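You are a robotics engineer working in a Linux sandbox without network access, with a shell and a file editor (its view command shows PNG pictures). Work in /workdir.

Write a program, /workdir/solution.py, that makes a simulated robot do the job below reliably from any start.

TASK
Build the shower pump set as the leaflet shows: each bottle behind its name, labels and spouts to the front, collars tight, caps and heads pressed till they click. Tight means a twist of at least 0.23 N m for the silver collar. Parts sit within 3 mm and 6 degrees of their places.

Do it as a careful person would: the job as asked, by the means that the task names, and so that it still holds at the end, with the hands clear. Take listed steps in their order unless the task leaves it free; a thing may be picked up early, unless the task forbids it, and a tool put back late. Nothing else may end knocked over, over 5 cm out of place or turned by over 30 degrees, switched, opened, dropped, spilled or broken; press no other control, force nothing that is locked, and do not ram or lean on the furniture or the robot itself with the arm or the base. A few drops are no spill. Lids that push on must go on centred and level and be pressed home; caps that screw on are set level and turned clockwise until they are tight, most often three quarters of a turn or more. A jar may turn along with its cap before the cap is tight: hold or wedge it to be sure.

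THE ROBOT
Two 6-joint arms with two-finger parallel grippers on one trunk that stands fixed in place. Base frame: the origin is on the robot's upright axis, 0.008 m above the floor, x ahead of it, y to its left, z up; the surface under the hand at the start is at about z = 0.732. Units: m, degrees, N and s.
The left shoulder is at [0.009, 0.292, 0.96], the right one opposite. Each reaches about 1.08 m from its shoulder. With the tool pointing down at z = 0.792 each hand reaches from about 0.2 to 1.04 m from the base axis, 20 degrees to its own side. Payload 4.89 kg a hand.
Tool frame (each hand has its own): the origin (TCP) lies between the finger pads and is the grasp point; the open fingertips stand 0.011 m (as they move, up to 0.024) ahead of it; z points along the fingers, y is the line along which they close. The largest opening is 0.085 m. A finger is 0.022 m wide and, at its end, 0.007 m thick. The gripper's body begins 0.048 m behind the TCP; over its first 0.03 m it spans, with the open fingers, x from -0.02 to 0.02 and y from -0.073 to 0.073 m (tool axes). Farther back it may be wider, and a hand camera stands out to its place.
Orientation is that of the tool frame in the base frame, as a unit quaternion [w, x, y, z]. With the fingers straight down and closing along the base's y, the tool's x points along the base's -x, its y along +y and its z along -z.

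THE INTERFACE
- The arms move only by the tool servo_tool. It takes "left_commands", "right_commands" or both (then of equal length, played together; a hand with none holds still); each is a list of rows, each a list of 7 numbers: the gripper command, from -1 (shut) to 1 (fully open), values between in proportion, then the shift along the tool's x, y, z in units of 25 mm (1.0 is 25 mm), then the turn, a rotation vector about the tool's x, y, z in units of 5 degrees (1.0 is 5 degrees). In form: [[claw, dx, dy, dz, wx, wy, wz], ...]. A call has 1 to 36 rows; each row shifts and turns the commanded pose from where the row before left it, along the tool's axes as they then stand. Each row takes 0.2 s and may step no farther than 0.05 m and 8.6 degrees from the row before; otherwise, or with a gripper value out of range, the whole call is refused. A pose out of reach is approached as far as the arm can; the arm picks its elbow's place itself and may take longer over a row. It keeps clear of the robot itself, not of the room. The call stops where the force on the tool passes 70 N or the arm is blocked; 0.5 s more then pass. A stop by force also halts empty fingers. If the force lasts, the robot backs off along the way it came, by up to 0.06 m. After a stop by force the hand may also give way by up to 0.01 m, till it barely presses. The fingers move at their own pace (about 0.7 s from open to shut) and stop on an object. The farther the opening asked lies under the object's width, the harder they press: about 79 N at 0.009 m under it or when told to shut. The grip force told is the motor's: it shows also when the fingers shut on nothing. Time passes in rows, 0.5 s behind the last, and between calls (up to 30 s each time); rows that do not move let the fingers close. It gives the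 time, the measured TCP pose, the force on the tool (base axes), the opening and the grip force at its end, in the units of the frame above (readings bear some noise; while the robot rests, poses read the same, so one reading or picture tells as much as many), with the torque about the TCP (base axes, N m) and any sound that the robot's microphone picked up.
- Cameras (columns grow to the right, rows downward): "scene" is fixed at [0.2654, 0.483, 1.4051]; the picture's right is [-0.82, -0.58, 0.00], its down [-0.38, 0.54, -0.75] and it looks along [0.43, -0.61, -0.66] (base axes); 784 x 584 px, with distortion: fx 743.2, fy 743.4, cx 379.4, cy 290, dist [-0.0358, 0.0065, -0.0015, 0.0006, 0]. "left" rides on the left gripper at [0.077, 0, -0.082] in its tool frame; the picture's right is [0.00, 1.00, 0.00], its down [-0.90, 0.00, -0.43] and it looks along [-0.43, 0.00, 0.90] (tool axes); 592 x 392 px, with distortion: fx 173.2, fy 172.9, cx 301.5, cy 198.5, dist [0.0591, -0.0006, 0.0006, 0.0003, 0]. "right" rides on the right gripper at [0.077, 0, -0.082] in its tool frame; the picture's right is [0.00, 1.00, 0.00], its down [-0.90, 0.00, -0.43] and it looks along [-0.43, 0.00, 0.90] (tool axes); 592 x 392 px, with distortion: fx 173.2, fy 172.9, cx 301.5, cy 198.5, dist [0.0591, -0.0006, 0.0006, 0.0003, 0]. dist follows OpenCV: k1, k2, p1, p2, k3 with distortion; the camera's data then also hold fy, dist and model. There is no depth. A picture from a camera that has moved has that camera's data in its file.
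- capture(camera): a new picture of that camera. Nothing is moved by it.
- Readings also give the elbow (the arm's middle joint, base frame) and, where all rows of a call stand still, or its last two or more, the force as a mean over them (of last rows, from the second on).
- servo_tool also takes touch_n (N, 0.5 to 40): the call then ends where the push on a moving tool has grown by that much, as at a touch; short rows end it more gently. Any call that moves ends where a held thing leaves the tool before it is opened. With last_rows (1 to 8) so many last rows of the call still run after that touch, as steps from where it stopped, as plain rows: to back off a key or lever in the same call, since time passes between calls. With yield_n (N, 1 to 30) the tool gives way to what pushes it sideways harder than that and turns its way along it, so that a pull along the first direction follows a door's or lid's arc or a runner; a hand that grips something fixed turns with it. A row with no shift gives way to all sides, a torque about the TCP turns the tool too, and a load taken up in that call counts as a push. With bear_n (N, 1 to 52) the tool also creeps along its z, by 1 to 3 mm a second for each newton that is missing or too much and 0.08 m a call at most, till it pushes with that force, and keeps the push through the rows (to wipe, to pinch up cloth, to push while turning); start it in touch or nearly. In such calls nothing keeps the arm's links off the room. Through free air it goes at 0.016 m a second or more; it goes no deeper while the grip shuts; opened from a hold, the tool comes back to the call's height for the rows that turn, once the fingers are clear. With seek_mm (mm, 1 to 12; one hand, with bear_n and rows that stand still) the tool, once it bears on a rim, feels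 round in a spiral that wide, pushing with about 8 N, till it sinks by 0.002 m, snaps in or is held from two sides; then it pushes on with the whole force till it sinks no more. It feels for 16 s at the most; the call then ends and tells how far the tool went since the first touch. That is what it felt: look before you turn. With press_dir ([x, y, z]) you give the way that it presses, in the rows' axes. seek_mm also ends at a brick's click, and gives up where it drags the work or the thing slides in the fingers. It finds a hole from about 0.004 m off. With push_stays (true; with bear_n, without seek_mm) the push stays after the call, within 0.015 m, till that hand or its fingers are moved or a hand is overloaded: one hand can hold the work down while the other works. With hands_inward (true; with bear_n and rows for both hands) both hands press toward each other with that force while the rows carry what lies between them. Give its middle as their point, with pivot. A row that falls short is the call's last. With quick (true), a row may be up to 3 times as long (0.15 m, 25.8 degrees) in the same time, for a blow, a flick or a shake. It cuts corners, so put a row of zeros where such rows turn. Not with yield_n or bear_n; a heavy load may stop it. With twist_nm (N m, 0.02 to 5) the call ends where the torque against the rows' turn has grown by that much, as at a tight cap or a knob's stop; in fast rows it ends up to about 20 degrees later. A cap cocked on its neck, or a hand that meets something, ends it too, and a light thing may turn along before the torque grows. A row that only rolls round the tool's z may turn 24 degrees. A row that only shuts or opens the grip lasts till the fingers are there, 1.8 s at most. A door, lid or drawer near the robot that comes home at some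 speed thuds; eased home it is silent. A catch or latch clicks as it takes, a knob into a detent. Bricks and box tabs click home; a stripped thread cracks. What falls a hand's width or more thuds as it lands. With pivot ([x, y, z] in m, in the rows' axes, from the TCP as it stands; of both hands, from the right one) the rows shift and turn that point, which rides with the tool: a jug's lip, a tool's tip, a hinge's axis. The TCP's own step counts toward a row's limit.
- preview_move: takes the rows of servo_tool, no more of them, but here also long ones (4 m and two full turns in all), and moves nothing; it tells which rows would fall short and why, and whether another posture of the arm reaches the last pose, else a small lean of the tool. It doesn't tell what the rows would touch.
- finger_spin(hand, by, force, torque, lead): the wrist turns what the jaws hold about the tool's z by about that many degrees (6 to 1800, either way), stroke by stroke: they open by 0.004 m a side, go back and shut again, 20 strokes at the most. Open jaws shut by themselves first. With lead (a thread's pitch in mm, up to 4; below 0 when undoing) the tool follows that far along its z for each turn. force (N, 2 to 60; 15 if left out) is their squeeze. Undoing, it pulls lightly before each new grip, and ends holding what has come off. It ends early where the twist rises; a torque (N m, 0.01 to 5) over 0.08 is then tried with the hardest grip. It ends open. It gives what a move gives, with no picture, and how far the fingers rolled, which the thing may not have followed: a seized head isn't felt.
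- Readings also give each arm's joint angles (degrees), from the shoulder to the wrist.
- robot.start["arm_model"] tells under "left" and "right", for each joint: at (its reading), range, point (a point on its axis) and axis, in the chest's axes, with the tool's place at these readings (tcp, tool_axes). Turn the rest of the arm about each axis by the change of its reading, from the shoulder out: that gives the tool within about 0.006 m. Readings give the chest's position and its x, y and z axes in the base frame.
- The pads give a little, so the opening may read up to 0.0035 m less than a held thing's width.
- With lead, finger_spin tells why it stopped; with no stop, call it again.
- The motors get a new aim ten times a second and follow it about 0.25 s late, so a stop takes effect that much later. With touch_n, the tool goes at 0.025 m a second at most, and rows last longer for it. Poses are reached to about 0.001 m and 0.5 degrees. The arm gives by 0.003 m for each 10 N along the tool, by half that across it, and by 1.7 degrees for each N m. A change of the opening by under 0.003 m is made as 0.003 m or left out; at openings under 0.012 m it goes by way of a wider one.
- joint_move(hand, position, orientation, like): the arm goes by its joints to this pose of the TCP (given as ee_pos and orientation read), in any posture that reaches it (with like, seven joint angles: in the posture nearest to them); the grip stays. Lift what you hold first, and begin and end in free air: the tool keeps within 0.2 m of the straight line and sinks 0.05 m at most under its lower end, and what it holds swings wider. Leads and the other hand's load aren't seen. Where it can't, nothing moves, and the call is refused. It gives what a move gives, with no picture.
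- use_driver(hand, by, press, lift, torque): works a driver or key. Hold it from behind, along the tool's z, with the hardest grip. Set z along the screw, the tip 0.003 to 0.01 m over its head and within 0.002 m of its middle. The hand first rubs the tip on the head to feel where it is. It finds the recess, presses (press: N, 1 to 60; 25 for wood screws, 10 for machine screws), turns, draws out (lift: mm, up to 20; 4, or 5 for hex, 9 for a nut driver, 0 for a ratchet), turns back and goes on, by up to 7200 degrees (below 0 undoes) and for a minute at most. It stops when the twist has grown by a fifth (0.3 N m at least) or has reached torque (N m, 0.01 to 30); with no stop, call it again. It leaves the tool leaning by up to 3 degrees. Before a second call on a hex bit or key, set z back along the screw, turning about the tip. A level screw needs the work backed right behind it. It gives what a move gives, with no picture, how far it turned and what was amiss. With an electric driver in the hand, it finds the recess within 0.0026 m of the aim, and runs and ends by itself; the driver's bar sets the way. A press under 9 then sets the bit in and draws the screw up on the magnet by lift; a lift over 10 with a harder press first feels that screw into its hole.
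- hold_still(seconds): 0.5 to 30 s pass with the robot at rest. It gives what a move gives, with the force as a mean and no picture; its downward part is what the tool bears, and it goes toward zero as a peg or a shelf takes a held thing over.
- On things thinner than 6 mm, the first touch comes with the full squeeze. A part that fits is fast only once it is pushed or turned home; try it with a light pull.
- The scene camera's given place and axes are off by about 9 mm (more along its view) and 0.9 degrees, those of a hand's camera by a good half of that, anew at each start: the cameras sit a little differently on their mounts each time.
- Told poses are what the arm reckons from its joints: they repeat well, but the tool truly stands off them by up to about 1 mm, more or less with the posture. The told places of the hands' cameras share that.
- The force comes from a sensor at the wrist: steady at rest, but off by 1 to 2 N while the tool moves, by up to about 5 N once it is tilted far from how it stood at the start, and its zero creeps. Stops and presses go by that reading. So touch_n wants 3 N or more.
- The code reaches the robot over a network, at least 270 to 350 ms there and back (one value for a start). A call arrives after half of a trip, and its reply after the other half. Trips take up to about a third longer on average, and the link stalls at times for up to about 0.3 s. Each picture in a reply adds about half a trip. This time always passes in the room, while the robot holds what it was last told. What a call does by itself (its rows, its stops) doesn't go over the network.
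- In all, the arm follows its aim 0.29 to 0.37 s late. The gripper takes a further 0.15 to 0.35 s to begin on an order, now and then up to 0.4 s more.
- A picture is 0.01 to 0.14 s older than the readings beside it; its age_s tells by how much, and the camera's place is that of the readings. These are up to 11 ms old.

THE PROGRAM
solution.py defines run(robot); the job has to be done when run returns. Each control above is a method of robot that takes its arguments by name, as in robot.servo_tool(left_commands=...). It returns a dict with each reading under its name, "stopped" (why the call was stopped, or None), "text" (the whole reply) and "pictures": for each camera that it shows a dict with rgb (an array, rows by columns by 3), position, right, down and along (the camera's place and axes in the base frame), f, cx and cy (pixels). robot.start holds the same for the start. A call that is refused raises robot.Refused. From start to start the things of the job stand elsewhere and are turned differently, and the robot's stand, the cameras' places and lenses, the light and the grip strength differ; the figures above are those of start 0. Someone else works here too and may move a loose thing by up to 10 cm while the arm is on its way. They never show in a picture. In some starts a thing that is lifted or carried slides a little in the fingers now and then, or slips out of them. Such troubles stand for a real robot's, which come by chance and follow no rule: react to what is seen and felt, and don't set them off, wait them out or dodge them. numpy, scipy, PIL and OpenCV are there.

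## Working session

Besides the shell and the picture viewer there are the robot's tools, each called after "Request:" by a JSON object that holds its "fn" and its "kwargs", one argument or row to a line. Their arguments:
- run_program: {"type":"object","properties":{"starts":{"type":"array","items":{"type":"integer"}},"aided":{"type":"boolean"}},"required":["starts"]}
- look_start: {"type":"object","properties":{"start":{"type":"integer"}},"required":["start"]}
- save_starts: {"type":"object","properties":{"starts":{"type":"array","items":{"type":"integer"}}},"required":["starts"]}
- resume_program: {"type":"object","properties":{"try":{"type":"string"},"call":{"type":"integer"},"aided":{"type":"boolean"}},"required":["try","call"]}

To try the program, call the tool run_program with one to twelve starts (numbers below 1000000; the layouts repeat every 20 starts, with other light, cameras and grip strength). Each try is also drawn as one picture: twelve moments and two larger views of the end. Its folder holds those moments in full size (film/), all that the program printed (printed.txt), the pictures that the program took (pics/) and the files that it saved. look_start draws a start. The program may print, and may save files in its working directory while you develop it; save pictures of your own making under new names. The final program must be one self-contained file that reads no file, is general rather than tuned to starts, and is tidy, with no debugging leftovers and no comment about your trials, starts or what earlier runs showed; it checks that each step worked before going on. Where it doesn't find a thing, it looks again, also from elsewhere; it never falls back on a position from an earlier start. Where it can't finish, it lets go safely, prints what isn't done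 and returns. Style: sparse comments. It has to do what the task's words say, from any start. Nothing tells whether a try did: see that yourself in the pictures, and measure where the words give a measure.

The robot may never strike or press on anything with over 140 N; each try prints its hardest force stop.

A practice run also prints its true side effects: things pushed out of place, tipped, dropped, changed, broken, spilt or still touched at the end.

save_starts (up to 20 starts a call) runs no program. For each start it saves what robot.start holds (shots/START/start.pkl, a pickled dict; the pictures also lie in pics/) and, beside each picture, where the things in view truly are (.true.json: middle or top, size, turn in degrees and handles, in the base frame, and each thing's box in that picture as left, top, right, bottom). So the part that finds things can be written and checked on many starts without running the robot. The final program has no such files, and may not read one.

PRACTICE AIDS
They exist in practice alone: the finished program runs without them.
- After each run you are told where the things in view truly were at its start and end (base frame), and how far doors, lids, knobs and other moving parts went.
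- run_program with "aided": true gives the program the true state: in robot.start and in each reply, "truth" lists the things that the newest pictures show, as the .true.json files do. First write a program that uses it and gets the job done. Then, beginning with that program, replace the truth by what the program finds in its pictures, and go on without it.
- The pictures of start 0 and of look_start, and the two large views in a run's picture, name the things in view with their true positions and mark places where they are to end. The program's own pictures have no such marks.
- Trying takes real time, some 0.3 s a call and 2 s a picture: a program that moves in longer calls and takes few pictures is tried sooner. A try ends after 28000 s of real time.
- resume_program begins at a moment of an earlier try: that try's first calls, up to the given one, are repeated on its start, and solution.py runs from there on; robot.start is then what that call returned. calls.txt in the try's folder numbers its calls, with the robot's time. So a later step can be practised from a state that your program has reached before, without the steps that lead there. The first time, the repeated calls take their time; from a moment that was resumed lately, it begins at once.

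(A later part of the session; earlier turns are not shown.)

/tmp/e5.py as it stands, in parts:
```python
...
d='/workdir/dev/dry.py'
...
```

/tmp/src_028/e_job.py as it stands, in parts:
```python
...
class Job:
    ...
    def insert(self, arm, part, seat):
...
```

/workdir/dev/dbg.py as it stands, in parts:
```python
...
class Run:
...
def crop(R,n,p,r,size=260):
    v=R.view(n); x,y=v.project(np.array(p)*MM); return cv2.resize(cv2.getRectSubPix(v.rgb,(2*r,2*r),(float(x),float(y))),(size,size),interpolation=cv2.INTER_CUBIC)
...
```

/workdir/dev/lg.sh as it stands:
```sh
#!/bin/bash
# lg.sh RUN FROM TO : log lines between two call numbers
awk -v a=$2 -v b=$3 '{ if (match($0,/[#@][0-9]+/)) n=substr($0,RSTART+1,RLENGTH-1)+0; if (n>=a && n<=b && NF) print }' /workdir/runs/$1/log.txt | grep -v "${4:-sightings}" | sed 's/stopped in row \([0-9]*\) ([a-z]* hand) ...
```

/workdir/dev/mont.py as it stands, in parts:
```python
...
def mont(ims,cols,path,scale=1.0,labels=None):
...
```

```bash
cd /workdir && cat src/c_arm.py src/d_plan.py
```

```text
# Moving

DOWN = np.diag([-1.0, 1.0, -1.0])
BALL = lathe((55, 0), (45, -32), (22, -52))[::2] * MM
REST = np.array([0.38, 0.62, 1.08])
WIDE = 0.085
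SINK = 8 * MM  # the most in one row, so that a force stop comes in time
GIVE = 0.3 * MM  # for each newton


class Trouble(Exception):
    """A step failed in a way that another attempt may put right."""
    patience = 4


class Mishap(Trouble):
    """Something slipped or was moved."""
    patience = 20


def upright(position, yaw):
    return Pose(position, turn(yaw) @ DOWN)


def tool_yaw(tool):
    return heading(tool.R[:, 1]) - 90


class Arm:
    def __init__(self, robot, name, readings):
        self.robot, self.name, self.side, self.readings = robot, name, SIDES[name], readings
        self.base = np.add(readings['chest position'], readings['arm_model'][name]['point'][0])
        self.opening, self.mount, self.load = WIDE, np.zeros(6), []

    def read(self, key):
        return np.array(self.readings[f'{self.name}_{key}'])

    @property
    def pose(self):
        return Pose(self.read('ee_pos'), Rotation.from_quat(np.roll(self.read('orientation'), -1)).as_matrix())

    def look(self):
        picture = self.robot.capture(camera=self.name)['pictures'][self.name]
        return View(picture, self.mount, self.pose, self.read('finger_gap'))

    def wrist(self, tool):
        """The wrist's first joint as seen from the arm's base, the link that follows it, and the way the arm points."""
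        centre = tool.p - 0.242 * tool.R[:, 2] - self.base
        azimuth = np.arctan2(centre[1], centre[0]) + self.side * np.arcsin(min(0.1333 / np.hypot(*centre[:2]), 1))
        outward = np.array([np.cos(azimuth), np.sin(azimuth), 0])
        link = 0.0997 * unit(tool.R[:, 2] @ outward * UP - tool.R[2, 2] * outward)
        return centre - link, link, outward

    def bulk(self, tool):
        """Points on the wrist's housings."""
        joint, link, outward = self.wrist(tool)
        centres = np.r_[[joint + link], np.linspace(joint, joint @ outward * outward + joint[2] * UP, 3)]
        return (self.base + centres[:, None] + BALL).reshape(-1, 3)

    def posture(self, tool):
        """How much higher the tool could go (below 0 if out of reach), the arm's heading and the wrist's roll."""
        joint, link, outward = self.wrist(tool)
        highest = np.sqrt(max(0.8 ** 2 - (joint @ outward) ** 2, 0))
        headroom = highest - joint[2] if max(-joint[2], 0) < highest and joint @ outward > 0.15 else -1.0
        return headroom, heading(outward), heading(-link @ tool.R)

    def strain(self, tool, rise):
        """The cost of working at a pose that is left by rising that far."""
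        (headroom, _, roll), (joint, _, outward) = self.posture(tool), self.wrist(tool)
        by_other_arm = np.linalg.norm((self.base + joint - REST * (1, -self.side, 1))[:2]) < 0.3
        if headroom < rise or abs(roll) > 160 or tool.tilt < 120 or by_other_arm:
            return np.inf
        return 30 * max(rise + 0.12 - headroom, 0) + 100 * max(0.26 - joint @ outward, 0)

    def line(self, start, end, fractions):
        """Poses between two others, turning the way that doesn't wind the wrist past its stop."""
        ends = []
        for tool in (start, end):
            _, azimuth, roll = self.posture(tool)
            lean = unit(np.cross(tool.R[:, 2], UP)) * np.arccos(np.clip(-tool.R[2, 2], -1, 1))
            yaw = tool_yaw(Pose(R=Rotation.from_rotvec(-lean).as_matrix() @ tool.R))
            ends.append(np.r_[tool.p, lean, azimuth + roll + wrap(yaw - azimuth - roll)])
        between = ends[0] + np.outer(fractions, ends[1] - ends[0])
        return [Pose(v[:3], Rotation.from_rotvec(v[3:6]).as_matrix() @ turn(v[6]) @ DOWN) for v in between]

    def span(self, start, end):
        """The least number of rows from one pose to another."""
        first = start.inverse() @ self.line(start, end, [0.1])[0]
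        return 10 * max(np.linalg.norm(first.p) / 0.045, Rotation.from_matrix(first.R).magnitude() / np.radians(7.5))

    def leg(self, start, end, pace=1.0):
        """Poses a row apart that ease away from the start and in to the end."""
        rows = np.arange(np.ceil(self.span(start, end) / pace + 1)) + 0.5
        speed = np.minimum(np.minimum(rows, rows[::-1]), 1.5)
        return self.line(start, end, speed.cumsum() / speed.sum())

    def row(self, shift=(0, 0, 0), degrees=(0, 0, 0)):
        return np.r_[np.clip(2 * self.opening / WIDE - 1, -1, 1), np.divide(shift, 0.025), np.divide(degrees, 5)].tolist()

    def rows(self, path):
        poses = [self.pose]
        for pose in path:
            count = int(max(self.span(poses[-1], pose) / 1.08, (poses[-1].p[2] - pose.p[2]) / SINK)) + 1
            poses += self.line(poses[-1], pose, np.arange(1, count + 1) / count)
        steps = [a.inverse() @ b for a, b in zip(poses, poses[1:])]
        return [self.row(step.p, Rotation.from_matrix(step.R).as_rotvec(degrees=True)) for step in steps]

    def servo(self, rows, **limits):
        """Plays the rows; returns whether one of the limits ended them."""
        for first in range(0, len(rows), 36):
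            before = aim = self.pose
            for row in np.array(rows[first:first + 36]):
                aim = aim.nudged(np.r_[0.025 * row[1:4], np.radians(5 * row[4:])])
            reply = self.robot.servo_tool(**{f'{self.name}_commands': rows[first:first + 36]}, **limits)
            self.readings.update(reply)
            self.readings['sounds'].append(reply.get('heard'))
            stopped = reply['stopped'] or ''
            if self.load:
                place(self.load, self.pose @ before.inverse() @ self.load[0].pose)
            if 'left the tool' in stopped and self.load:
                self.load[0].lost, self.load = True, []
                raise Mishap('the part slipped out')
            short = 'out of reach' in reply['text'] and self.span(self.pose, aim) > 0.15
            if short or 'passed its limit' in stopped or 'left the tool' in stopped or stopped and not limits:
                raise Trouble(stopped or 'a pose was out of reach')
            if stopped:
                return True
        return False

    def go(self, pose, pace=0.6):
        self.servo(self.rows(self.leg(self.pose, pose, pace)))

    def feel(self, pose, step=2.5 * MM, force=5):
        """Moves slowly to a pose; returns whether a touch ended the move."""
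        count = int(np.linalg.norm(pose.p - self.pose.p) / step) + 1
        return self.servo(self.rows(self.line(self.pose, pose, np.arange(1, count + 1) / count)), touch_n=force)

    def grip(self, opening):
        self.opening = max(opening, 0)
        self.servo([self.row()])

    def align(self, goal, point):
        """Brings a point of the tool over its place at the goal, in shrinking steps because of the joints' play."""
        for gain in (0.8, 0.5, 0.35):
            here = self.pose.to_world(point)
            error, twist = (goal.to_world(point) - here)[:2], wrap(tool_yaw(goal) - tool_yaw(self.pose))
            if np.linalg.norm(error) < 0.4 * MM and abs(twist) < 0.3:
                break
            self.servo(self.rows([Pose(here + [*(gain * error), -MM], turn(gain * twist)) @ self.pose.shifted(-here)]))


# Planning

Grip = collections.namedtuple('Grip', 'width z squeeze yaws y play', defaults=(range(0, 360, 15), 0, 10))
GRIPS = {
    'stand': Grip(7.2, 25, 10, (0, 180), 5.5),
    'tray': Grip(41.6, 8, 3, (0, 180)),
    'grate': Grip(13.6, 9, 5),
    'bottle': Grip(23.8, 106, 5),
    'plate': Grip(46, 2, 6, (0, 180)),
    'cap': Grip(18.6, 4.5, 9),
    'pump': Grip(14, 9, 4),
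    'collar': Grip(31.6, 5, 6),
    'head': Grip(21.6, 4, 9, (70, 80, 90, 100, 110, 250, 260, 270, 280, 290)),
}
# The first grip on a fallen part serves to right it, the others to fetch it out of a tight place.
ACROSS, ALONG = (0,), (90,)
FALLEN_GRIPS = {
    'grate': [Grip(5, 4.5, 5, ACROSS, 6, 22)],
    'bottle': [Grip(47.4, 70, 5, ACROSS, 0, 12), Grip(47.4, 25, 5, ACROSS), Grip(23.8, 114, 7, ACROSS)],
    'cap': [Grip(18.6, 12.5, 6, ACROSS, 0, 14), Grip(18.6, 2, 6, ACROSS), Grip(18.6, 15, 6, ACROSS), Grip(20.5, 10.2, 6, ALONG)],
    'pump': [Grip(14, 20, 7, ACROSS, 0, 16), Grip(12, -15, 7, ACROSS), Grip(5.4, -55, 4, ACROSS), Grip(5.4, -98, 4, ACROSS)],
    'collar': [Grip(31.6, 10.5, 6, ACROSS, 0, 14), Grip(31.6, 0, 6, ACROSS), Grip(31.6, 15, 6, ACROSS), Grip(15.6, 7.8, 6, ALONG)],
    'head': [Grip(56.6, 16, 5, ACROSS, -17.5, 12), Grip(20.8, 10, 6, ALONG), Grip(6.5, 16.3, 5, ALONG, -32),
             Grip(56.6, 16, 6, ACROSS, -17.5), Grip(6.5, 16.3, 7, ALONG, -44)],
}
# Cost, skew, shift and depth: the first is the proper one, the others are for want of room.
PINCHES = ((0, 0, 0, 9), (8, 0, 0, 2.5), (8, 0, 6, 9), (8, 0, -6, 9), (10, 18, 0, 9), (10, -18, 0, 9))
HEADWAY = 20 * MM


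def grip_on(thing):
    return FALLEN_GRIPS[thing.kind][thing.grip] if thing.fallen else GRIPS[thing.kind]


def width(thing):
    return grip_on(thing).width * MM * thing.scale


def gape(thing):
    return width(thing) + grip_on(thing).play * MM


def squared(thing):
    """Whether the jaws turn it in line with themselves as they shut."""
    return len(grip_on(thing).yaws) == 2


def fallen_grasps(thing):
    """Grasps that lean towards the side that a quarter turn will bring to the top, or any way if it is only moved."""
    grip, (_, spout, top) = grip_on(thing), thing.pose.R.T
    pinch, floor = thing.to_world(np.array([0, grip.y, grip.z]) * MM), thing.corners[:, 2].min()
    behind = Pose(-fingertip(width(thing)) * UP)
    if thing.kind == 'grate':
        return [(0, Pose(thing.pose.to_local(pinch) + x * X, turn(90, X) @ turn(yaw)) @ behind)
                for x in (-0.025, 0.025) for yaw in (0, 180)]
    if abs(top[2]) < 0.7:
        ways = [heading(top)]
    elif thing.kind == 'head':
        ways = [heading(spout) - 90, heading(spout) + 90]
    else:
        ways = range(0, 360, 45) if grip.yaws == ACROSS else ()
    found, pinches = [], PINCHES if thing.grip else PINCHES[:1]
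    for way, lean, yaw, (cost, skew, shift, depth) in itertools.product(np.add(ways, grip.yaws), (-30, 0, 35, 55), (0, 180), pinches):
        tips = pinch + turn(way + skew) @ X * (shift - lean / 9) * MM
        tips[2] = max(floor + 2 * MM, pinch[2] - depth * MM) + 11 * MM * np.sin(np.radians(abs(lean)))
        tool = Pose(tips, turn(way + skew) @ turn(lean, Y) @ turn(yaw) @ DOWN) @ behind
        if abs(shift - lean / 9) < 7:
            found.append((cost + abs(lean) / 30, thing.pose.inverse() @ tool))
    return found


def rolled(thing, grasp):
    """How a fallen thing is turned once the hand has swung over to lean the other way; None if the grasp can't do that."""
    back = -(thing.pose @ grasp).R[:, 2]
    if thing.kind == 'grate' or back[2] < 0.85:
        angle = 66 if thing.kind == 'grate' else thing.pose.tilt if thing.pose.tilt < 135 else 90
        return turn(angle, unit(np.cross(back, UP))) @ thing.pose.R
    return None


def grasps(thing):
    """Tool poses in the thing's frame, each with the cost of its lean."""
    grip = GRIPS[thing.kind]
    for yaw, lean in itertools.product(grip.yaws, range(-40, 41, 10)):
        corner = 8 * np.cos(np.radians(lean)) + 11 * np.sin(np.radians(abs(lean)))
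        pad = Pose(np.array([0, grip.y * thing.scale, grip.z * thing.scale + corner]) * MM,
                   turn(yaw) @ DOWN @ turn(lean, Y))
        yield abs(lean / 10) ** 1.4, pad @ Pose((8 * MM - fingertip(width(thing))) * UP)


def hand_points(gap):
    """Points on the fingers and on the rest of the hand."""
    clouds = []
    for k, box in enumerate(hand_boxes(gap).reshape(-1, 3, 2)):
        spacing = (4 if k < 2 else 8 if k < 11 else 16) * MM
        grid = np.array(list(itertools.product(*(np.linspace(a, b, int((b - a) / spacing) + 2) for a, b in box))))
        grid = grid[np.isclose(grid[:, :, None], box).any((1, 2))]
        clouds.append(np.r_[grid, grid * [1, -1, 1]])
    return np.vstack(clouds[:2]), np.vstack(clouds[2:])


def cloud(things):
    return np.vstack([np.zeros((0, 3))] + [thing.to_world(thing.shape.points) for thing in things])


class Clutter:
    """A height map of things on the table, widened by each of several margins."""
    STEP, ORIGIN, SIZE = 2 * MM, np.array([0.1, -0.9]), (650, 900)
    MARGINS, COSTS = (1, 2, 3, 5, 9), np.array([np.inf, 12, 4, 2, 0.7])

    def __init__(self, things, table):
        heights = np.full(self.SIZE, table, np.float32)
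        for thing in things:
            for piece in thing.shape.pieces:
                hull = ConvexHull(thing.to_world(piece))
                (i0, j0), (i1, j1) = self.cells(hull.min_bound), self.cells(hull.max_bound)
                xy = self.ORIGIN + np.dstack(np.mgrid[i0:i1 + 1, j0:j1 + 1]) * self.STEP
                rim, roof = ConvexHull(hull.points[:, :2]).equations, hull.equations[hull.equations[:, 2] > 0.2]
                inside = (xy @ rim[:, :2].T + rim[:, 2]).max(2) < 0
                top = (-(xy @ roof[:, :2].T + roof[:, 3]) / roof[:, 2]).min(2)
                heights[i0:i1 + 1, j0:j1 + 1] = np.maximum(heights[i0:i1 + 1, j0:j1 + 1], top * inside)
        discs = [cv2.getStructuringElement(cv2.MORPH_ELLIPSE, (2 * margin + 1,) * 2) for margin in self.MARGINS]
        self.maps = np.array([cv2.dilate(heights, disc) for disc in discs])

    def cells(self, points):
        return np.clip(np.round((points[..., :2] - self.ORIGIN) / self.STEP), 0, np.subtract(self.SIZE, 1)).astype(int)

    def depths(self, points):
        """For each margin, how far the points have to rise to be clear."""
        i, j = self.cells(points).T
        return (self.maps[:, i, j] - points[:, 2]).max(1)

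    def rise(self, points):
        return max(self.depths(points)[-1] + HEADWAY, 0)

    def crowding(self, points):
        return self.COSTS[self.depths(points) > 0].sum()


def cheapest(options, extra):
    """Of (cost, option) pairs, the option whose cost plus its extra cost is least, or None if none can be done."""
    best, choice = np.inf, None
    for cost, option in sorted(options, key=lambda pair: pair[0]):
        if cost >= best:
            break
        cost += extra(option)
        if cost < best:
            best, choice = cost, option
    return choice


def route(arm, end, clutter, cruise, pace):
    """A path that rises, crosses over the clutter no lower than `cruise` where reach allows, and sinks to the end."""
    start = arm.pose
    points = np.vstack([*hand_points(max(arm.opening, arm.read('finger_gap'))), start.to_local(cloud(arm.load))])

    @functools.cache
    def crossing(via):
        path = [start] + (arm.leg(start, via, pace) + arm.leg(via, end, pace) if via else arm.leg(start, end, pace))
        floor, ceiling = [], []
        for pose in path:
            away = min(np.linalg.norm((pose.p - other.p)[:2]) + 0.05 * np.linalg.norm(pose.R - other.R) for other in (start, end))
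            floor.append(pose.p[2] + HEADWAY + clutter.depths(np.r_[pose.to_world(points), arm.bulk(pose)])[min(int(away / 0.012) + 1, 4)])
            ceiling.append(pose.p[2] + arm.posture(pose)[0] + HEADWAY / 2)
        pinch = max(*np.subtract(floor, ceiling), 0) / 2
        floor = ndimage.maximum_filter1d([start.p[2], *np.maximum(floor, cruise), end.p[2]], 3)[1:-1]
        arch = np.minimum(np.maximum.accumulate(floor), np.maximum.accumulate(floor[::-1])[::-1])
        path = [Pose([*pose.p[:2], min(z, top + pinch)], pose.R) for pose, z, top in zip(path, arch, ceiling)]
        return 200 * (arch.max() - max(cruise, start.p[2], end.p[2])) / pace ** 3 + 5000 * pinch if pinch < 0.75 * HEADWAY else np.inf, path

    shifts = [0 * UP] + [turn(yaw)[:, 0] * 0.12 for yaw in range(0, 360, 45)]
    vias = [Pose(p + shift, R) for p in np.linspace(start.p, end.p, 3) for shift in shifts for R in (start.R, end.R)]
    options = [(arm.span(start, end), False)] + [(arm.span(start, via) + arm.span(via, end) + 5, via) for via in vias]
    via = cheapest(options, lambda via: crossing(via)[0])
    if via is None:
        raise Trouble('there is no clear way')
    path = crossing(via)[1]
    return arm.leg(start, path[0], 0.7 * pace) + path + path[-1:] + arm.leg(path[-1], end, 0.7 * pace)


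def propped(thing, table):
    return thing.corners[:, 2].min() > table + 2.5 * MM or thing.pose.tilt > 3 and not thing.fallen


def free_spots(thing, others, edge, arms):
    """Poses on the table for a thing, each with a cost for being far from the arms and close to other things."""
    near = [other.to_world(other.shape.points[::2]) for other in others]
    points, firsts = np.vstack(near), np.cumsum([0] + [len(n) for n in near[:-1]])
    wanted = np.array([0.12 if other.fallen else dict(head=0.085, cap=0.06, collar=0.06).get(other.kind, 0.05) for other in others])
    outline = thing.shape.corners * thing.scale
    if thing.fallen:
        outline = circle(np.ptp(outline, axis=0).max() / 2, 0)
    is_stand = thing.kind == 'stand'
    wanted += 0.04 * (not is_stand)
    tall = thing.shape.pieces[1] * thing.scale if is_stand else outline
    work = np.array([(x, ROW_Y, 0) for x in SLOT_X]) * MM * thing.scale * is_stand

    def gaps(pose, box):
        local = pose.to_local(points)[:, :2]
        return np.minimum.reduceat(np.linalg.norm(local - np.clip(local, box.min(0)[:2], box.max(0)[:2]), axis=1), firsts)

    def awkwardness(pose):
        far = sum(np.maximum(np.linalg.norm((pose.to_world(work) - arm.base)[:, :2], axis=1) - 0.82, 0).sum() for arm in arms)
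        return 150 * far + 20 * (np.maximum(1 - gaps(pose, tall) / wanted, 0) ** 2).sum()

    spots = [(awkwardness(thing.pose), thing.pose)] if is_stand and not propped(thing, edge.p[2]) else []
    step, side, yaws = (0.015, 0.25, range(-90, 91, 15)) if np.ptp(outline[:, 0]) > 0.1 and not thing.fallen else (0.06, 0.45, [0])
    for x, y, yaw in itertools.product(np.arange(0.44, 0.78, step), np.arange(-side, side, step), yaws):
        pose = Pose([x, y, edge.p[2]], turn(thing.pose.yaw + yaw))
        inset, room = edge.to_local(pose.to_world(outline))[:, 1].min(), gaps(pose, outline)
        if inset > 0.02 and room.min() > 0.015:
            effort = 2 + 10 * np.linalg.norm(pose.p - thing.pose.p) + abs(yaw) / 15 + 30 * max(0.15 - inset, 0)
            spots.append((effort + awkwardness(pose) + 200 * np.maximum(0.04 - room, 0).sum(), pose))
    return sorted(spots, key=lambda spot: spot[0])[:40]
```

```bash
cd /workdir && bash dev/lg.sh 028_start137 145 260 | head -90; ls runs/028_start137 runs/028_start137/film
```

```text
#145 t338 l feel n14 g18 -> 701.1 -92.5 884.9 y-27.1 F 0.9 -0.3 0.7 T -0.01 gap 22.8/46 STOP14 touch
release @145 left
#146 t340 l grip n1 g31 -> 701.1 -92.5 884.9 y-27.0 F 1.0 -0.1 0.2 T -0.02 gap 30.8/0  
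#147 t342 l go n3 g31 -> 700.9 -92.5 920.8 y-27.0 F 0.4 -0.2 -0.7 T -0.03 gap 30.8/0  
inspect @147 left bottle 700.9 -92.2 759.2 y-25 t0 [59.4 32.6 13.4 y90 t0]
fit102 @148 sight stand 0.72 d -0.1 -0.2 0.6 r -0.1 -0.1 0.0
fit103 @148 <genexpr> bottle 0.53 d -0.1 -1.2 -0.2 r -0.2 0.1 -1.6
OFF bottle 0.5 0.5 -0.0 -1.8
read_label @148 bottle 700.3 -93.2 760.2 y-27 t0
== install @148 plate 0
pick @148 left plate 482.6 113.0 746.2 y70 t0 [0.0 0.0 23.6 y180 t180]
#149 t348 l travel n19 g54 -> 482.2 112.8 914.3 y70.0 F 0.4 -0.9 -0.1 T -0.03 gap 54.8/0  
fit104 @150 track plate 0.95 d 0.8 0.3 0.0 r 0.0 0.0 -0.1
#151 t354 l go n20 g54 -> 482.8 114.3 795.6 y69.5 F 0.6 -0.2 0.0 T 0.0 gap 54.8/0  
#152 t356 l feel n6 g54 -> 482.5 113.6 769.2 y69.5 F 0.4 0.4 0.1 T -0.01 gap 54.8/0  
fit105 @153 track plate 0.93 d -0.1 -0.1 0.0 r 0.0 0.0 -0.0
#154 t358 l grip n1 g38 -> 482.6 113.6 769.5 y70.0 F 0.5 0.1 0.3 T -0.01 gap 44.0/54  
insert @154 left plate 482.6 113.7 746.2 y70 t0 [0.0 32.6 109.1 y180 t0]
#155 t362 l travel n20 g38 -> 641.9 12.3 897.1 y66.7 F 0.5 0.2 -0.3 T -0.01 gap 36.9/0 STOP13 held thing left the tool; the comma 
TROUBLE ('plate', 0) the part slipped out
locate @155 plate 641.9 12.3 873.8 y67 t0
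#156 t369 l travel n28 g60 -> 641.9 12.5 986.4 y-79.8 F 0.7 0.2 -0.1 T -0.01 gap 60.0/0  
#158 t374 l travel n17 g60 -> 641.6 12.5 986.2 y-0.2 F 0.5 -0.2 0.2 T -0.01 gap 60.0/0  
#160 t379 l travel n17 g60 -> 641.6 12.8 986.0 y80.0 F 0.8 -0.1 -0.2 T -0.02 gap 60.0/0  
#162 t394 l travel n36 g60 -> 622.0 19.3 925.6 y-80.2 F 0.5 0.2 0.1 T 0.0 gap 60.0/0  
#164 t399 l travel n18 g60 -> 621.0 18.7 926.5 y0.0 F 0.2 0.1 0.0 T -0.01 gap 60.0/0  
#166 t405 l travel n17 g60 -> 621.0 18.8 926.3 y80.0 F 0.9 0.1 -0.4 T -0.01 gap 60.0/0  
LOCATE plate 0.69 at [621.  19. 756.] best 0.67 tilt 0 at [621.  19. 756.] views [157, 159, 161, 163, 165, 167]
== install @167 plate 0
relocate @167 plate 621.2 19.2 755.8 y65 t0
TROUBLE ('plate', 0) the plate cannot be reached
== install @167 plate 0
relocate @167 plate 621.2 19.2 755.8 y65 t0
TROUBLE ('plate', 0) the plate cannot be reached
== install @167 plate 0
relocate @167 plate 621.2 19.2 755.8 y65 t0
TROUBLE ('plate', 0) the plate cannot be reached
== install @167 plate 0
relocate @167 plate 621.2 19.2 755.8 y65 t0
TROUBLE ('plate', 0) the plate cannot be reached
#168 t440 l park n26 g60 -> 379.3 620.2 1078.0 y-0.0 F 0.8 -0.5 -0.7 T -0.01 gap 60.0/0  
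cpu 95
runs/028_start137:
calls.txt
dbg.pkl
film
film.png
log.txt
pics
printed.txt
solution.py

runs/028_start137/film:
00_0s.png
01_21s.png
02_76s.png
03_97s.png
04_127s.png
05_158s.png
06_177s.png
07_214s.png
08_260s.png
09_305s.png
10_362s.png
11_440s.png
```

```bash
cd /workdir && cat dev/dbg.py; cat dev/cases.py; ls runs/028_start137/pics | tail -8
```

```text
# python dev/dbg.py RUN fit-ids...   (before/after overlays)
from load import *
class Run:
    def __init__(s,name): s.d=pickle.load(open(f'/workdir/runs/{name}/dbg.pkl','rb')); s.fits=s.d['fits']; s.V={}
    def view(s,n):
        if n not in s.V:
            m=next(v for v in s.d['views'] if v['n']==n); v=View.__new__(View)
            v.rgb=cv2.imdecode(m['png'],1); v.mount=m['mount']; v.tool=Pose(*m['tool']); v.gap=m['gap']; v.told=Pose(*m['told']); v.focal,v.centre,v.dist=m['focal'],m['centre'],m['dist']; v.hand=m['hand']; v.n=n; s.V[n]=v
        return s.V[n]
    def case(s,i):
        f=s.fits[i]; T=lambda L:[Thing(k,Pose(p,R),c) for k,p,R,c in L]
        return T(f['group']),[s.view(n) for n in f['n']],T(f['others']),f['slack'],f['frame'] and Pose(*f['frame'])
    def show(s,i,r=None,size=420):
        g,V,o,_,fr=s.case(i); place(g,Pose(*s.fits[i]['pose'])); v=V[-1]
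        if r is None: r=42 if g[0].kind in('cap','collar','head') else 70 if g[0].kind in('pump','bottle') else 210
        return overlay(v,g,size//(2*r),(g[0].to_world(g[0].shape.middle*(g[0].kind!='pump')),r),o+g)
if __name__=='__main__':
    R=Run(sys.argv[1]); I=[a.split(':') for a in sys.argv[2:]]
    mont([R.show(*map(int,i)) for i in I],min(4,len(I)),'/workdir/pics/m.png',labels=[f"{i[0]} {R.fits[int(i[0])]['who']} {R.fits[int(i[0])]['shown']:.2f}" for i in I])
def crop(R,n,p,r,size=260):
    v=R.view(n); x,y=v.project(np.array(p)*MM); return cv2.resize(cv2.getRectSubPix(v.rgb,(2*r,2*r),(float(x),float(y))),(size,size),interpolation=cv2.INTER_CUBIC)
def state(R,n):
    d=pickle.loads(R.d['states'][max(k for k in R.d['states'] if k<=n)]); T=[Thing(k,Pose(p,Q),c) for k,p,Q,c,_ in d['things']]
    for t,x in zip(T,d['things']): t.fallen=t.pose.tilt>30
    V=[R.view(v['n']) for v in R.d['views'][:12]]; T0=[Thing(k,Pose(p,Q),c) for k,p,Q,c,_ in pickle.loads(next(iter(R.d['states'].values())))['things']]
    for t,u in zip(T,T0): t.colour=colour_of(u,V,T0)
    d['first']=V,T0
    return T,[T[i] for i in d['built']],d
# the looks that followed each drop, as test cases
from dbg import *
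import re,os
START=pickle.load(open('shots/0/start.pkl','rb')); START.pop('pictures')
def job(R,n):
    T,B,d=state(R,n); j=Job(types.SimpleNamespace(start=START)); j.things,j.built,j.stand,j.steps,j.table,j.scale,j.first_sight,j.edge=T,B,B[0],d['steps'],d['table'],d['scale'],d['first'],Pose(*d['edge']); return j
def cases(name):
    R=Run(name); ns=[v['n'] for v in R.d['views']]; seen=set(); log=open(f'runs/{name}/log.txt').read()
    for m in re.finditer(r'^ locate @(\d+) (\w+) (\S+) (\S+) (\S+).*\n((?:(?! locate|==).*\n)*)',log,re.M):
        n,k=int(m[1]),m[2]; spot=np.array([float(m[i]) for i in(3,4,5)])*MM
        if (k,m[3]) in seen: continue
        seen.add((k,m[3])); j=job(R,n); w=re.findall(rf'^ pick @\d+ \w+ {k} (\S+) (\S+)',log[log.rindex('== install',0,m.start()):],re.M)
        if not w: continue
        was=np.array([float(x) for x in w[0]])*MM
        t=min(j.loose(k) or [j.stand],key=lambda t:np.linalg.norm(t.pose.p[:2]-was)); t.lost=True
        V=[R.view(x) for x in [x for x in ns if x>n][:3]]
        if not V: continue
        truth=[u for v in V for u in (R.d['truth'].get(v.n) or []) if 'centre' in u]
        yield R,n,j,t,V,spot,truth
190_left.json
190_left.png
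193_left.json
193_left.png
195_left.json
195_left.png
197_left.json
197_left.png
```

```bash
cd /workdir && cat src/a_shapes.py
```

```text
"""Builds the shower pump set: finds the parts with the hand cameras and fits them in the leaflet's order."""
import collections
import contextlib
import copy
import functools
import itertools

import cv2
import numpy as np
from scipy import fft, ndimage
from scipy.spatial import ConvexHull
from scipy.spatial.transform import Rotation

MM = 0.001
X, Y, UP = np.eye(3)
SIDES = {'left': 1, 'right': -1}
QUARTERS = range(0, 360, 90)


def turn(degrees, axis=UP):
    return Rotation.from_rotvec(np.radians(degrees) * np.asarray(axis, float)).as_matrix()


def unit(v):
    return v / np.maximum(np.linalg.norm(v, axis=-1, keepdims=True), 1e-12)


def wrap(degrees):
    return (degrees + 180) % 360 - 180


def heading(v):
    return np.degrees(np.arctan2(v[1], v[0]))


def ranked(entries):
    return sorted(entries, key=lambda entry: -entry[0])


class Pose:
    def __init__(self, p=(0, 0, 0), R=np.eye(3)):
        self.p, self.R = np.array(p, float), R

    def __matmul__(self, other):
        return Pose(self.p + self.R @ other.p, self.R @ other.R)

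    def inverse(self):
        return Pose(-self.p @ self.R, self.R.T)

    def to_world(self, points):
        return points @ self.R.T + self.p

    def to_local(self, points):
        return (points - self.p) @ self.R

    def shifted(self, by):
        return Pose(self.p + by, self.R)

    def raised(self, by):
        return self.shifted(by * UP)

    def nudged(self, twist):
        return self @ Pose(twist[:3], Rotation.from_rotvec(twist[3:]).as_matrix())

    @property
    def yaw(self):
        return heading(self.R[:, 0])

    @property
    def tilt(self):
        return np.degrees(np.arccos(np.clip(self.R[2, 2], -1, 1)))


# Shapes, in mm for a set of nominal size. The front of every part is its -y side.

def oblong(half_x, half_y, z, corner=0.0, x=0.0, y=0.0):
    n = 6 if corner else 1
    angle = (np.arange(4 * n) + 0.5) * np.pi / (2 * n)
    way = np.c_[np.cos(angle), np.sin(angle)]
    flat = np.sign(way) * [half_x - corner, half_y - corner] + way * corner / np.cos(angle[0]) + [x, y]
    return np.c_[flat, np.full(4 * n, z)]


def circle(radius, z, x=0.0, y=0.0):
    return oblong(radius, radius, z, radius, x, y)


def block(half_x, half_y, bottom, top, **place):
    return np.r_[oblong(half_x, half_y, bottom, **place), oblong(half_x, half_y, top, **place)]


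def lathe(*profile, **place):
    return np.vstack([circle(radius, z, **place) for radius, z in profile])


def front_patch(half_x, bottom, top, y, x=0.0):
    return oblong(half_x, (top - bottom) / 2, y, x=x, y=(top + bottom) / 2)[:, [0, 2, 1]]


class Shape:
    """Convex pieces and outlines drawn on their faces, sampled as edge points."""

    def __init__(self, pieces, outlines=(), spacing=2.5):
        self.pieces = [piece * MM for piece in pieces]
        self.corners = np.vstack(self.pieces)
        self.planes, edges = [], []
        for piece in self.pieces:
            hull = ConvexHull(piece)
            self.planes.append(np.unique(hull.equations.round(6), axis=0))
            normals = hull.equations[:, :3]
            for face, k in np.ndindex(hull.neighbors.shape):
                other = hull.neighbors[face, k]
                bend = normals[face] @ normals[other]
                if face < other and bend < 0.9999:
                    edges.append((*piece[np.delete(hull.simplices[face], k)], normals[face], normals[other], bend < 0.6))
        for line in outlines:
            normal = unit(np.cross(line[1] - line[0], line[2] - line[1]))
            edges += [(a * MM, b * MM, normal, normal, True) for a, b in zip(line, np.roll(line, -1, axis=0))]
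        rows = []
        for a, b, left, right, sharp in edges:
            length = np.linalg.norm(b - a)
            n = max(1, round(length / (spacing * MM)))
            rows += [(*a + (b - a) * (i + 0.5) / n, *(b - a) / n, *left, *right, sharp) for i in range(n)]
        rows = np.array(rows)
        self.points, self.steps, self.left, self.right = np.hsplit(rows[:, :12], 4)
        self.sharp = rows[:, 12] > 0
        self.middle = (self.corners.min(0) + self.corners.max(0)) / 2
        self.core = self.middle + (self.points[::5] - self.middle) * 0.85


SLOT_X, POST_X, RACK_X = (-62, 0, 62), (-110, 110), (-45, 0, 45)
ROW_Y, RECESS_Y, RACK_TOP = 34, -36, 125.5
LABEL, ABOVE_LABEL = front_patch(18, 29, 82, -23.8), front_patch(16, 86, 96, -23.8)
NAME_TAGS = [front_patch(27, 3, 12, -66.1, x) for x in SLOT_X]
SHAPES = {
    'stand': Shape([block(125, 34, 0, 18, y=-32), block(125, 32, 0, 36, y=ROW_Y)]
                   + [lathe((5.8, 36), (5.8, 113.5), x=x, y=ROW_Y) for x in POST_X]
                   + [lathe((3.5, 113.5), (3.5, 134), x=x, y=ROW_Y) for x in POST_X],
                   [oblong(25, 25, 36, x=x, y=ROW_Y) for x in SLOT_X], 4),
    'tray': Shape([block(94.8, 20.9, 0, 16.3, corner=4)], [oblong(92.3, 18.4, 16.3, 2)], 4),
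    'grate': Shape([block(90.6, 16.4, 2, 7), lathe((6.8, 7), (6.8, 23.5))],
                   [oblong(3.2, 11.6, 7, x=14.47 * (k - 5.5)) for k in range(12)], 4),
    'bottle': Shape([np.r_[block(23.7, 23.7, 0, 97, corner=6.7), oblong(22, 22, 99, 5)], lathe((11.7, 99), (11.7, 123.5))],
                    [circle(9.4, 123.5), LABEL], 4),
    'plate': Shape([block(125, 23, 0, 10)], [circle(13.3, 10, x) for x in SLOT_X] + [circle(4.4, 10, x) for x in POST_X], 4),
    'cap': Shape([lathe((9.3, 0), (9.3, 16), (8, 18.5), (3.5, 20.5))], [circle(3.6, 0)[::-1]]),
    'pump': Shape([lathe((11.5, 0), (11.5, 2.7)), lathe((7, 2.7), (7, 28)), lathe((3.6, 28), (3.6, 38)),
                   lathe((6, -28), (6, 0)), lathe((2.7, -109), (2.7, -28))]),
    'collar': Shape([lathe((15.8, 0), (15.6, 15.6))], [circle(7.4, 15.6), circle(12.7, 0)[::-1]]),
    'head': Shape([lathe((10.8, 0), (10.8, 18), (8.8, 20)),
                   np.r_[block(3.8, 18, 14.5, 18.2, y=-27.8), block(2.8, 18, 13.5, 19.2, y=-27)]], [circle(3.7, 0)[::-1]]),
    'rack': Shape([block(75, 20, 118, RACK_TOP), block(75, 39, 0, 10)] + [block(4, 20, 10, 118, x=x) for x in (-71, 71)], spacing=5),
    'leaflet': Shape([np.r_[block(195, 85, 0, 5, y=85), block(195, 10, 0, 255, y=155)]], spacing=20),
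    'edge': Shape([block(195, 0.3, 0, 1)], spacing=4),
}
SYMMETRY = dict(stand=360, head=360, tray=180, grate=180, plate=180, rack=180, edge=180, bottle=90, cap=0, pump=0, collar=0)
# The heights at which a part that has fallen may lie, and its ways of lying.
LEDGES = (0, 10, 21, 30, 36, 124)
RESTS = {
    'grate': [turn(123, X)],
    'bottle': [turn(90, X)],
    'cap': [turn(88, X), turn(180, X)],
    'pump': [turn(85.5, X), turn(100, X)],
    'collar': [turn(90, X), turn(180, X)],
    'head': [turn(9, X) @ turn(90, Y), turn(9, X) @ turn(-90, Y), turn(180, Y)],
}
HUNG_ON_STEM = Pose(2.3 * MM * UP, turn(48, X))


class Thing:
    def __init__(self, kind, pose, scale):
        self.kind, self.shape, self.pose, self.scale = kind, SHAPES[kind], pose, scale
        self.colour, self.patches = None, collections.defaultdict(list)
        self.lost, self.fallen, self.grip, self.misses = False, False, 0, []

    def to_world(self, points):
        return self.pose.to_world(np.asarray(points) * self.scale)

    def to_local(self, points):
        return self.pose.to_local(points) / self.scale

    @property
    def corners(self):
        return self.to_world(self.shape.corners)

    @property
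    def middle(self):
        return self.to_world(self.shape.middle)

    @property
    def shows_turn(self):
        return self.fallen or SYMMETRY[self.kind] > 0

    def resting(self, position, R, z):
        """The pose in which its middle is over a position and its lowest point at a height."""
        middle, low = R @ self.shape.middle * self.scale, (self.shape.corners @ R[2]).min() * self.scale
        return Pose([*(position - middle)[:2], z - low], R)

    def edges(self, eye):
        """Points on the contours and creases that face the eye, and the steps between them."""
        shape = self.shape
        sight = self.to_local(eye) - shape.points
        left, right = (sight * shape.left).sum(1) > 0, (sight * shape.right).sum(1) > 0
        shown = np.where(shape.sharp, left | right, left ^ right)
        return self.to_world(shape.points[shown]), shape.steps[shown] @ self.pose.R.T * self.scale

    def contains(self, points):
        local = self.to_local(points)
        return np.any([(local @ planes[:, :3].T + planes[:, 3]).max(1) < 0 for planes in self.shape.planes], axis=0)

    def share_in(self, other):
        return np.linalg.norm(self.pose.p - other.pose.p) < 0.3 and other.contains(self.to_world(self.shape.core)).mean()

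    def overlaps(self, other):
        return self.share_in(other) > 0.25 if self.lost else self.share_in(other) + other.share_in(self) > 0

    def hides(self, points, eye, margin):
        start, end = self.to_local(points), self.to_local(eye)
        hidden = np.zeros(len(points), bool)
        way = unit(start - end)
        for piece, planes in zip(self.shape.pieces, self.shape.planes):
            middle = piece.mean(0) - end
            radius = np.linalg.norm(np.ptp(piece, axis=0)) * 0.6 + margin
            near = np.flatnonzero(middle @ middle - (way @ middle) ** 2 < radius ** 2)
            if len(near):
                a = start[near] @ planes[:, :3].T + planes[:, 3] - margin
                b = planes[:, :3] @ end + planes[:, 3] - margin
                cut = a / (a - b + 1e-12)
                enter, leave = np.where(a > b, cut, 0).max(1), np.where(a > b, 1, cut).min(1)
                hidden[near] |= np.maximum(enter, 0) < np.minimum(leave, 1)
        return hidden


def place(group, pose):
    """Moves a group of things as one, so that the first has this pose."""
    change = pose @ group[0].pose.inverse()
    for thing in group:
        thing.pose = change @ thing.pose
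        thing.pose.R = Rotation.from_matrix(thing.pose.R).as_matrix()
```

```bash
cd /workdir && cat > /tmp/v.py <<'E'
import sys; sys.path.insert(0,'dev')
from dbg import *
R=Run('028_start137')
ims=[crop(R,n,(621,19,756),150,500) for n in (163,165,167)]
R=Run('028_start146')
ns=[v['n'] for v in R.d['views'] if v['n']>99][:9]
print(ns)
ims+=[crop(R,n,(792,-37,787),130,500) for n in ns[3:6]]
mont(ims,3,'/workdir/pics/m.png')
E
OMP_NUM_THREADS=1 python /tmp/v.py; bash dev/lg.sh 028_start146 96 140
```

```text
[101, 103, 105, 109, 111, 113, 115, 118, 122]
#96 t241 l feel n8 g35 -> 904.5 75.7 885.5 y-22.3 F -0.7 -1.1 -0.2 T 0.05 gap 35.8/0  
fit69 @97 track bottle 0.54 d 0.6 0.4 0.0 r 0.0 0.0 0.6
fit70 @97 track bottle 0.54 d 0.6 0.4 0.0 r 0.0 0.0 0.7
#98 t244 l grip n1 g20 -> 904.5 75.8 885.4 y-22.3 F -1.0 -1.0 -0.2 T 0.05 gap 25.0/49  
insert @98 left bottle 907.2 74.8 750.3 y69 t0 [-0.0 35.2 14.5 y180 t0]
#99 t246 l travel n28 g20 -> 820.7 50.2 922.5 y-44.4 F -0.3 -1.1 -0.2 T 0.02 gap 14.7/0 STOP10 held thing left the tool; the comma 
TROUBLE ('bottle', 1) the part slipped out
locate @99 bottle 821.1 50.5 787.4 y47 t1
#100 t250 l travel n13 g60 -> 821.9 49.4 990.4 y-80.0 F -0.3 -1.0 -0.1 T 0.0 gap 60.8/0  
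#102 t255 l travel n17 g60 -> 821.8 49.2 990.3 y-0.0 F -0.3 -0.5 -0.1 T -0.01 gap 60.8/0  
fit75 @103 track collar 0.09 d 0.9 0.5 -0.0 r 0.0 0.0 0.0
fit76 @103 track collar 0.15 d -2.0 12.1 -0.0 r 0.0 0.0 0.0
#104 t260 l travel n17 g60 -> 822.3 49.5 990.6 y79.7 F -0.6 -0.9 -0.5 T 0.0 gap 60.8/0  
fit81 @105 track collar 0.11 d 2.9 2.2 -0.0 r 0.0 0.0 0.0
fit82 @105 track collar 0.11 d 3.9 2.1 -0.0 r 0.0 0.0 0.0
#106 t276 l park n24 g60 -> 377.4 616.9 1080.1 y0.1 F -0.3 -0.8 0.2 T 0.0 gap 60.8/0  
#107 t286 r travel n36 g60 -> 731.4 -118.3 931.4 y-68.7 F -0.9 0.9 -0.5 T 0.0 gap 60.5/0  
#108 t288 r travel n5 g60 -> 788.3 -36.3 930.7 y-79.6 F -0.5 -0.4 0.4 T 0.01 gap 60.5/0  
#110 t294 r travel n17 g60 -> 789.2 -35.1 929.8 y-0.3 F -0.8 1.4 0.0 T 0.01 gap 60.5/0  
#112 t299 r travel n18 g60 -> 789.5 -35.7 930.8 y79.9 F -0.6 0.6 -0.1 T 0.01 gap 60.5/0  
LOCATE bottle 0.50 at [820.  16. 808.] best 0.57 tilt 108 at [820.  16. 808.] views [101, 103, 105, 109, 111, 113]
== install @113 bottle 1
right @113 bottle 820.5 16.4 808.1 y-31 t108
pick @113 right bottle 820.5 16.4 808.1 y-31 t108 [0.3 11.3 68.8 y-92 t72]
#114 t320 r travel n35 g61 -> 785.7 -43.0 920.0 y-120.7 F -0.5 0.7 -0.5 T 0.0 gap 60.5/0  
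fit87 @115 track bottle 0.71 d 0.8 -0.1 0.0 r -0.0 -0.0 0.2
#116 t323 r go n8 g61 -> 785.0 -44.2 858.4 y-120.5 F -0.6 0.2 -0.1 T 0.01 gap 60.5/0  
#117 t327 r feel n13 g61 -> 784.7 -44.1 797.4 y-120.0 F -0.7 0.5 0.0 T 0.02 gap 60.5/0  
fit88 @118 track bottle 0.52 d -0.5 -0.5 -0.0 r -0.0 0.0 -0.3
fit89 @118 track bottle 0.52 d -0.5 -0.5 0.0 r -0.0 0.0 -0.4
#119 t330 r grip n1 g44 -> 784.8 -44.1 797.6 y-120.0 F -0.4 0.3 0.4 T 0.01 gap 51.2/79  
#120 t332 r grip n1 g61 -> 784.8 -44.1 797.6 y-120.0 F -0.6 0.4 0.5 T 0.01 gap 61.4/0  
TROUBLE ('bottle', 1) the bottle was not gripped
locate @120 bottle 819.8 16.4 808.1 y-31 t108
#121 t336 r travel n18 g60 -> 788.4 -35.9 990.3 y-80.3 F 0.1 0.8 0.4 T 0.0 gap 61.4/0  
fit94 @122 track collar 0.04 d -1.0 -3.5 -0.0 r 0.0 0.0 0.0
fit95 @122 track collar 0.19 d -13.4 -2.8 -0.0 r 0.0 0.0 0.0
#123 t341 r travel n17 g60 -> 788.5 -35.7 990.6 y-0.2 F -1.0 0.6 0.1 T -0.01 gap 61.4/0  
#125 t346 r travel n17 g60 -> 788.7 -35.8 989.8 y80.5 F -1.3 0.4 0.3 T 0.01 gap 61.4/0  
#127 t365 r travel n35 g60 -> 789.0 -35.6 930.7 y-80.0 F -0.4 1.2 -0.4 T 0.01 gap 61.4/0  
#129 t370 r travel n17 g60 -> 788.8 -35.6 930.5 y-0.1 F -0.1 0.7 -0.3 T 0.0 gap 61.4/0  
#131 t375 r travel n17 g60 -> 789.3 -36.2 929.7 y80.0 F -0.7 0.3 -0.1 T 0.01 gap 61.4/0  
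LOCATE bottle 0.60 at [820.  17. 809.] best 0.58 tilt 109 at [820.  17. 809.] views [122, 124, 126, 128, 130, 132]
== install @132 bottle 1
right @132 bottle 820.4 16.6 809.0 y-31 t109
pick @132 right bottle 820.4 16.6 809.0 y-31 t109 [0.5 11.2 68.7 y-92 t71]
#133 t396 r travel n35 g61 -> 785.1 -42.2 920.2 y-120.7 F -0.2 0.9 -1.0 T 0.02 gap 61.4/0  
fit100 @134 track bottle 0.73 d 0.8 -0.0 -0.0 r -0.0 0.0 0.5
#135 t399 r go n8 g61 -> 785.8 -44.0 860.1 y-120.7 F -0.6 0.4 -1.1 T 0.01 gap 61.4/0  
#136 t403 r feel n13 g61 -> 785.8 -43.9 797.0 y-119.7 F -0.1 0.6 0.2 T 0.02 gap 61.4/0  
fit101 @137 track bottle 0.52 d -0.4 -0.5 0.0 r -0.0 -0.0 -0.5
fit102 @137 track bottle 0.52 d -0.4 -0.6 -0.0 r 0.0 -0.0 -0.5
#138 t406 r grip n1 g44 -> 785.9 -43.9 797.3 y-119.7 F -0.2 0.7 0.8 T 0.02 gap 51.2/80  
#139 t408 r grip n1 g61 -> 785.9 -43.9 797.3 y-119.7 F -0.1 0.9 0.1 T 0.02 gap 61.4/0  
TROUBLE ('bottle', 1) the bottle was not gripped
locate @139 bottle 819.7 16.6 809.0 y-31 t109
#140 t412 r travel n18 g60 -> 788.5 -37.2 989.9 y-80.3 F -0.2 0.7 0.5 T 0.0 gap 61.4/0  
```

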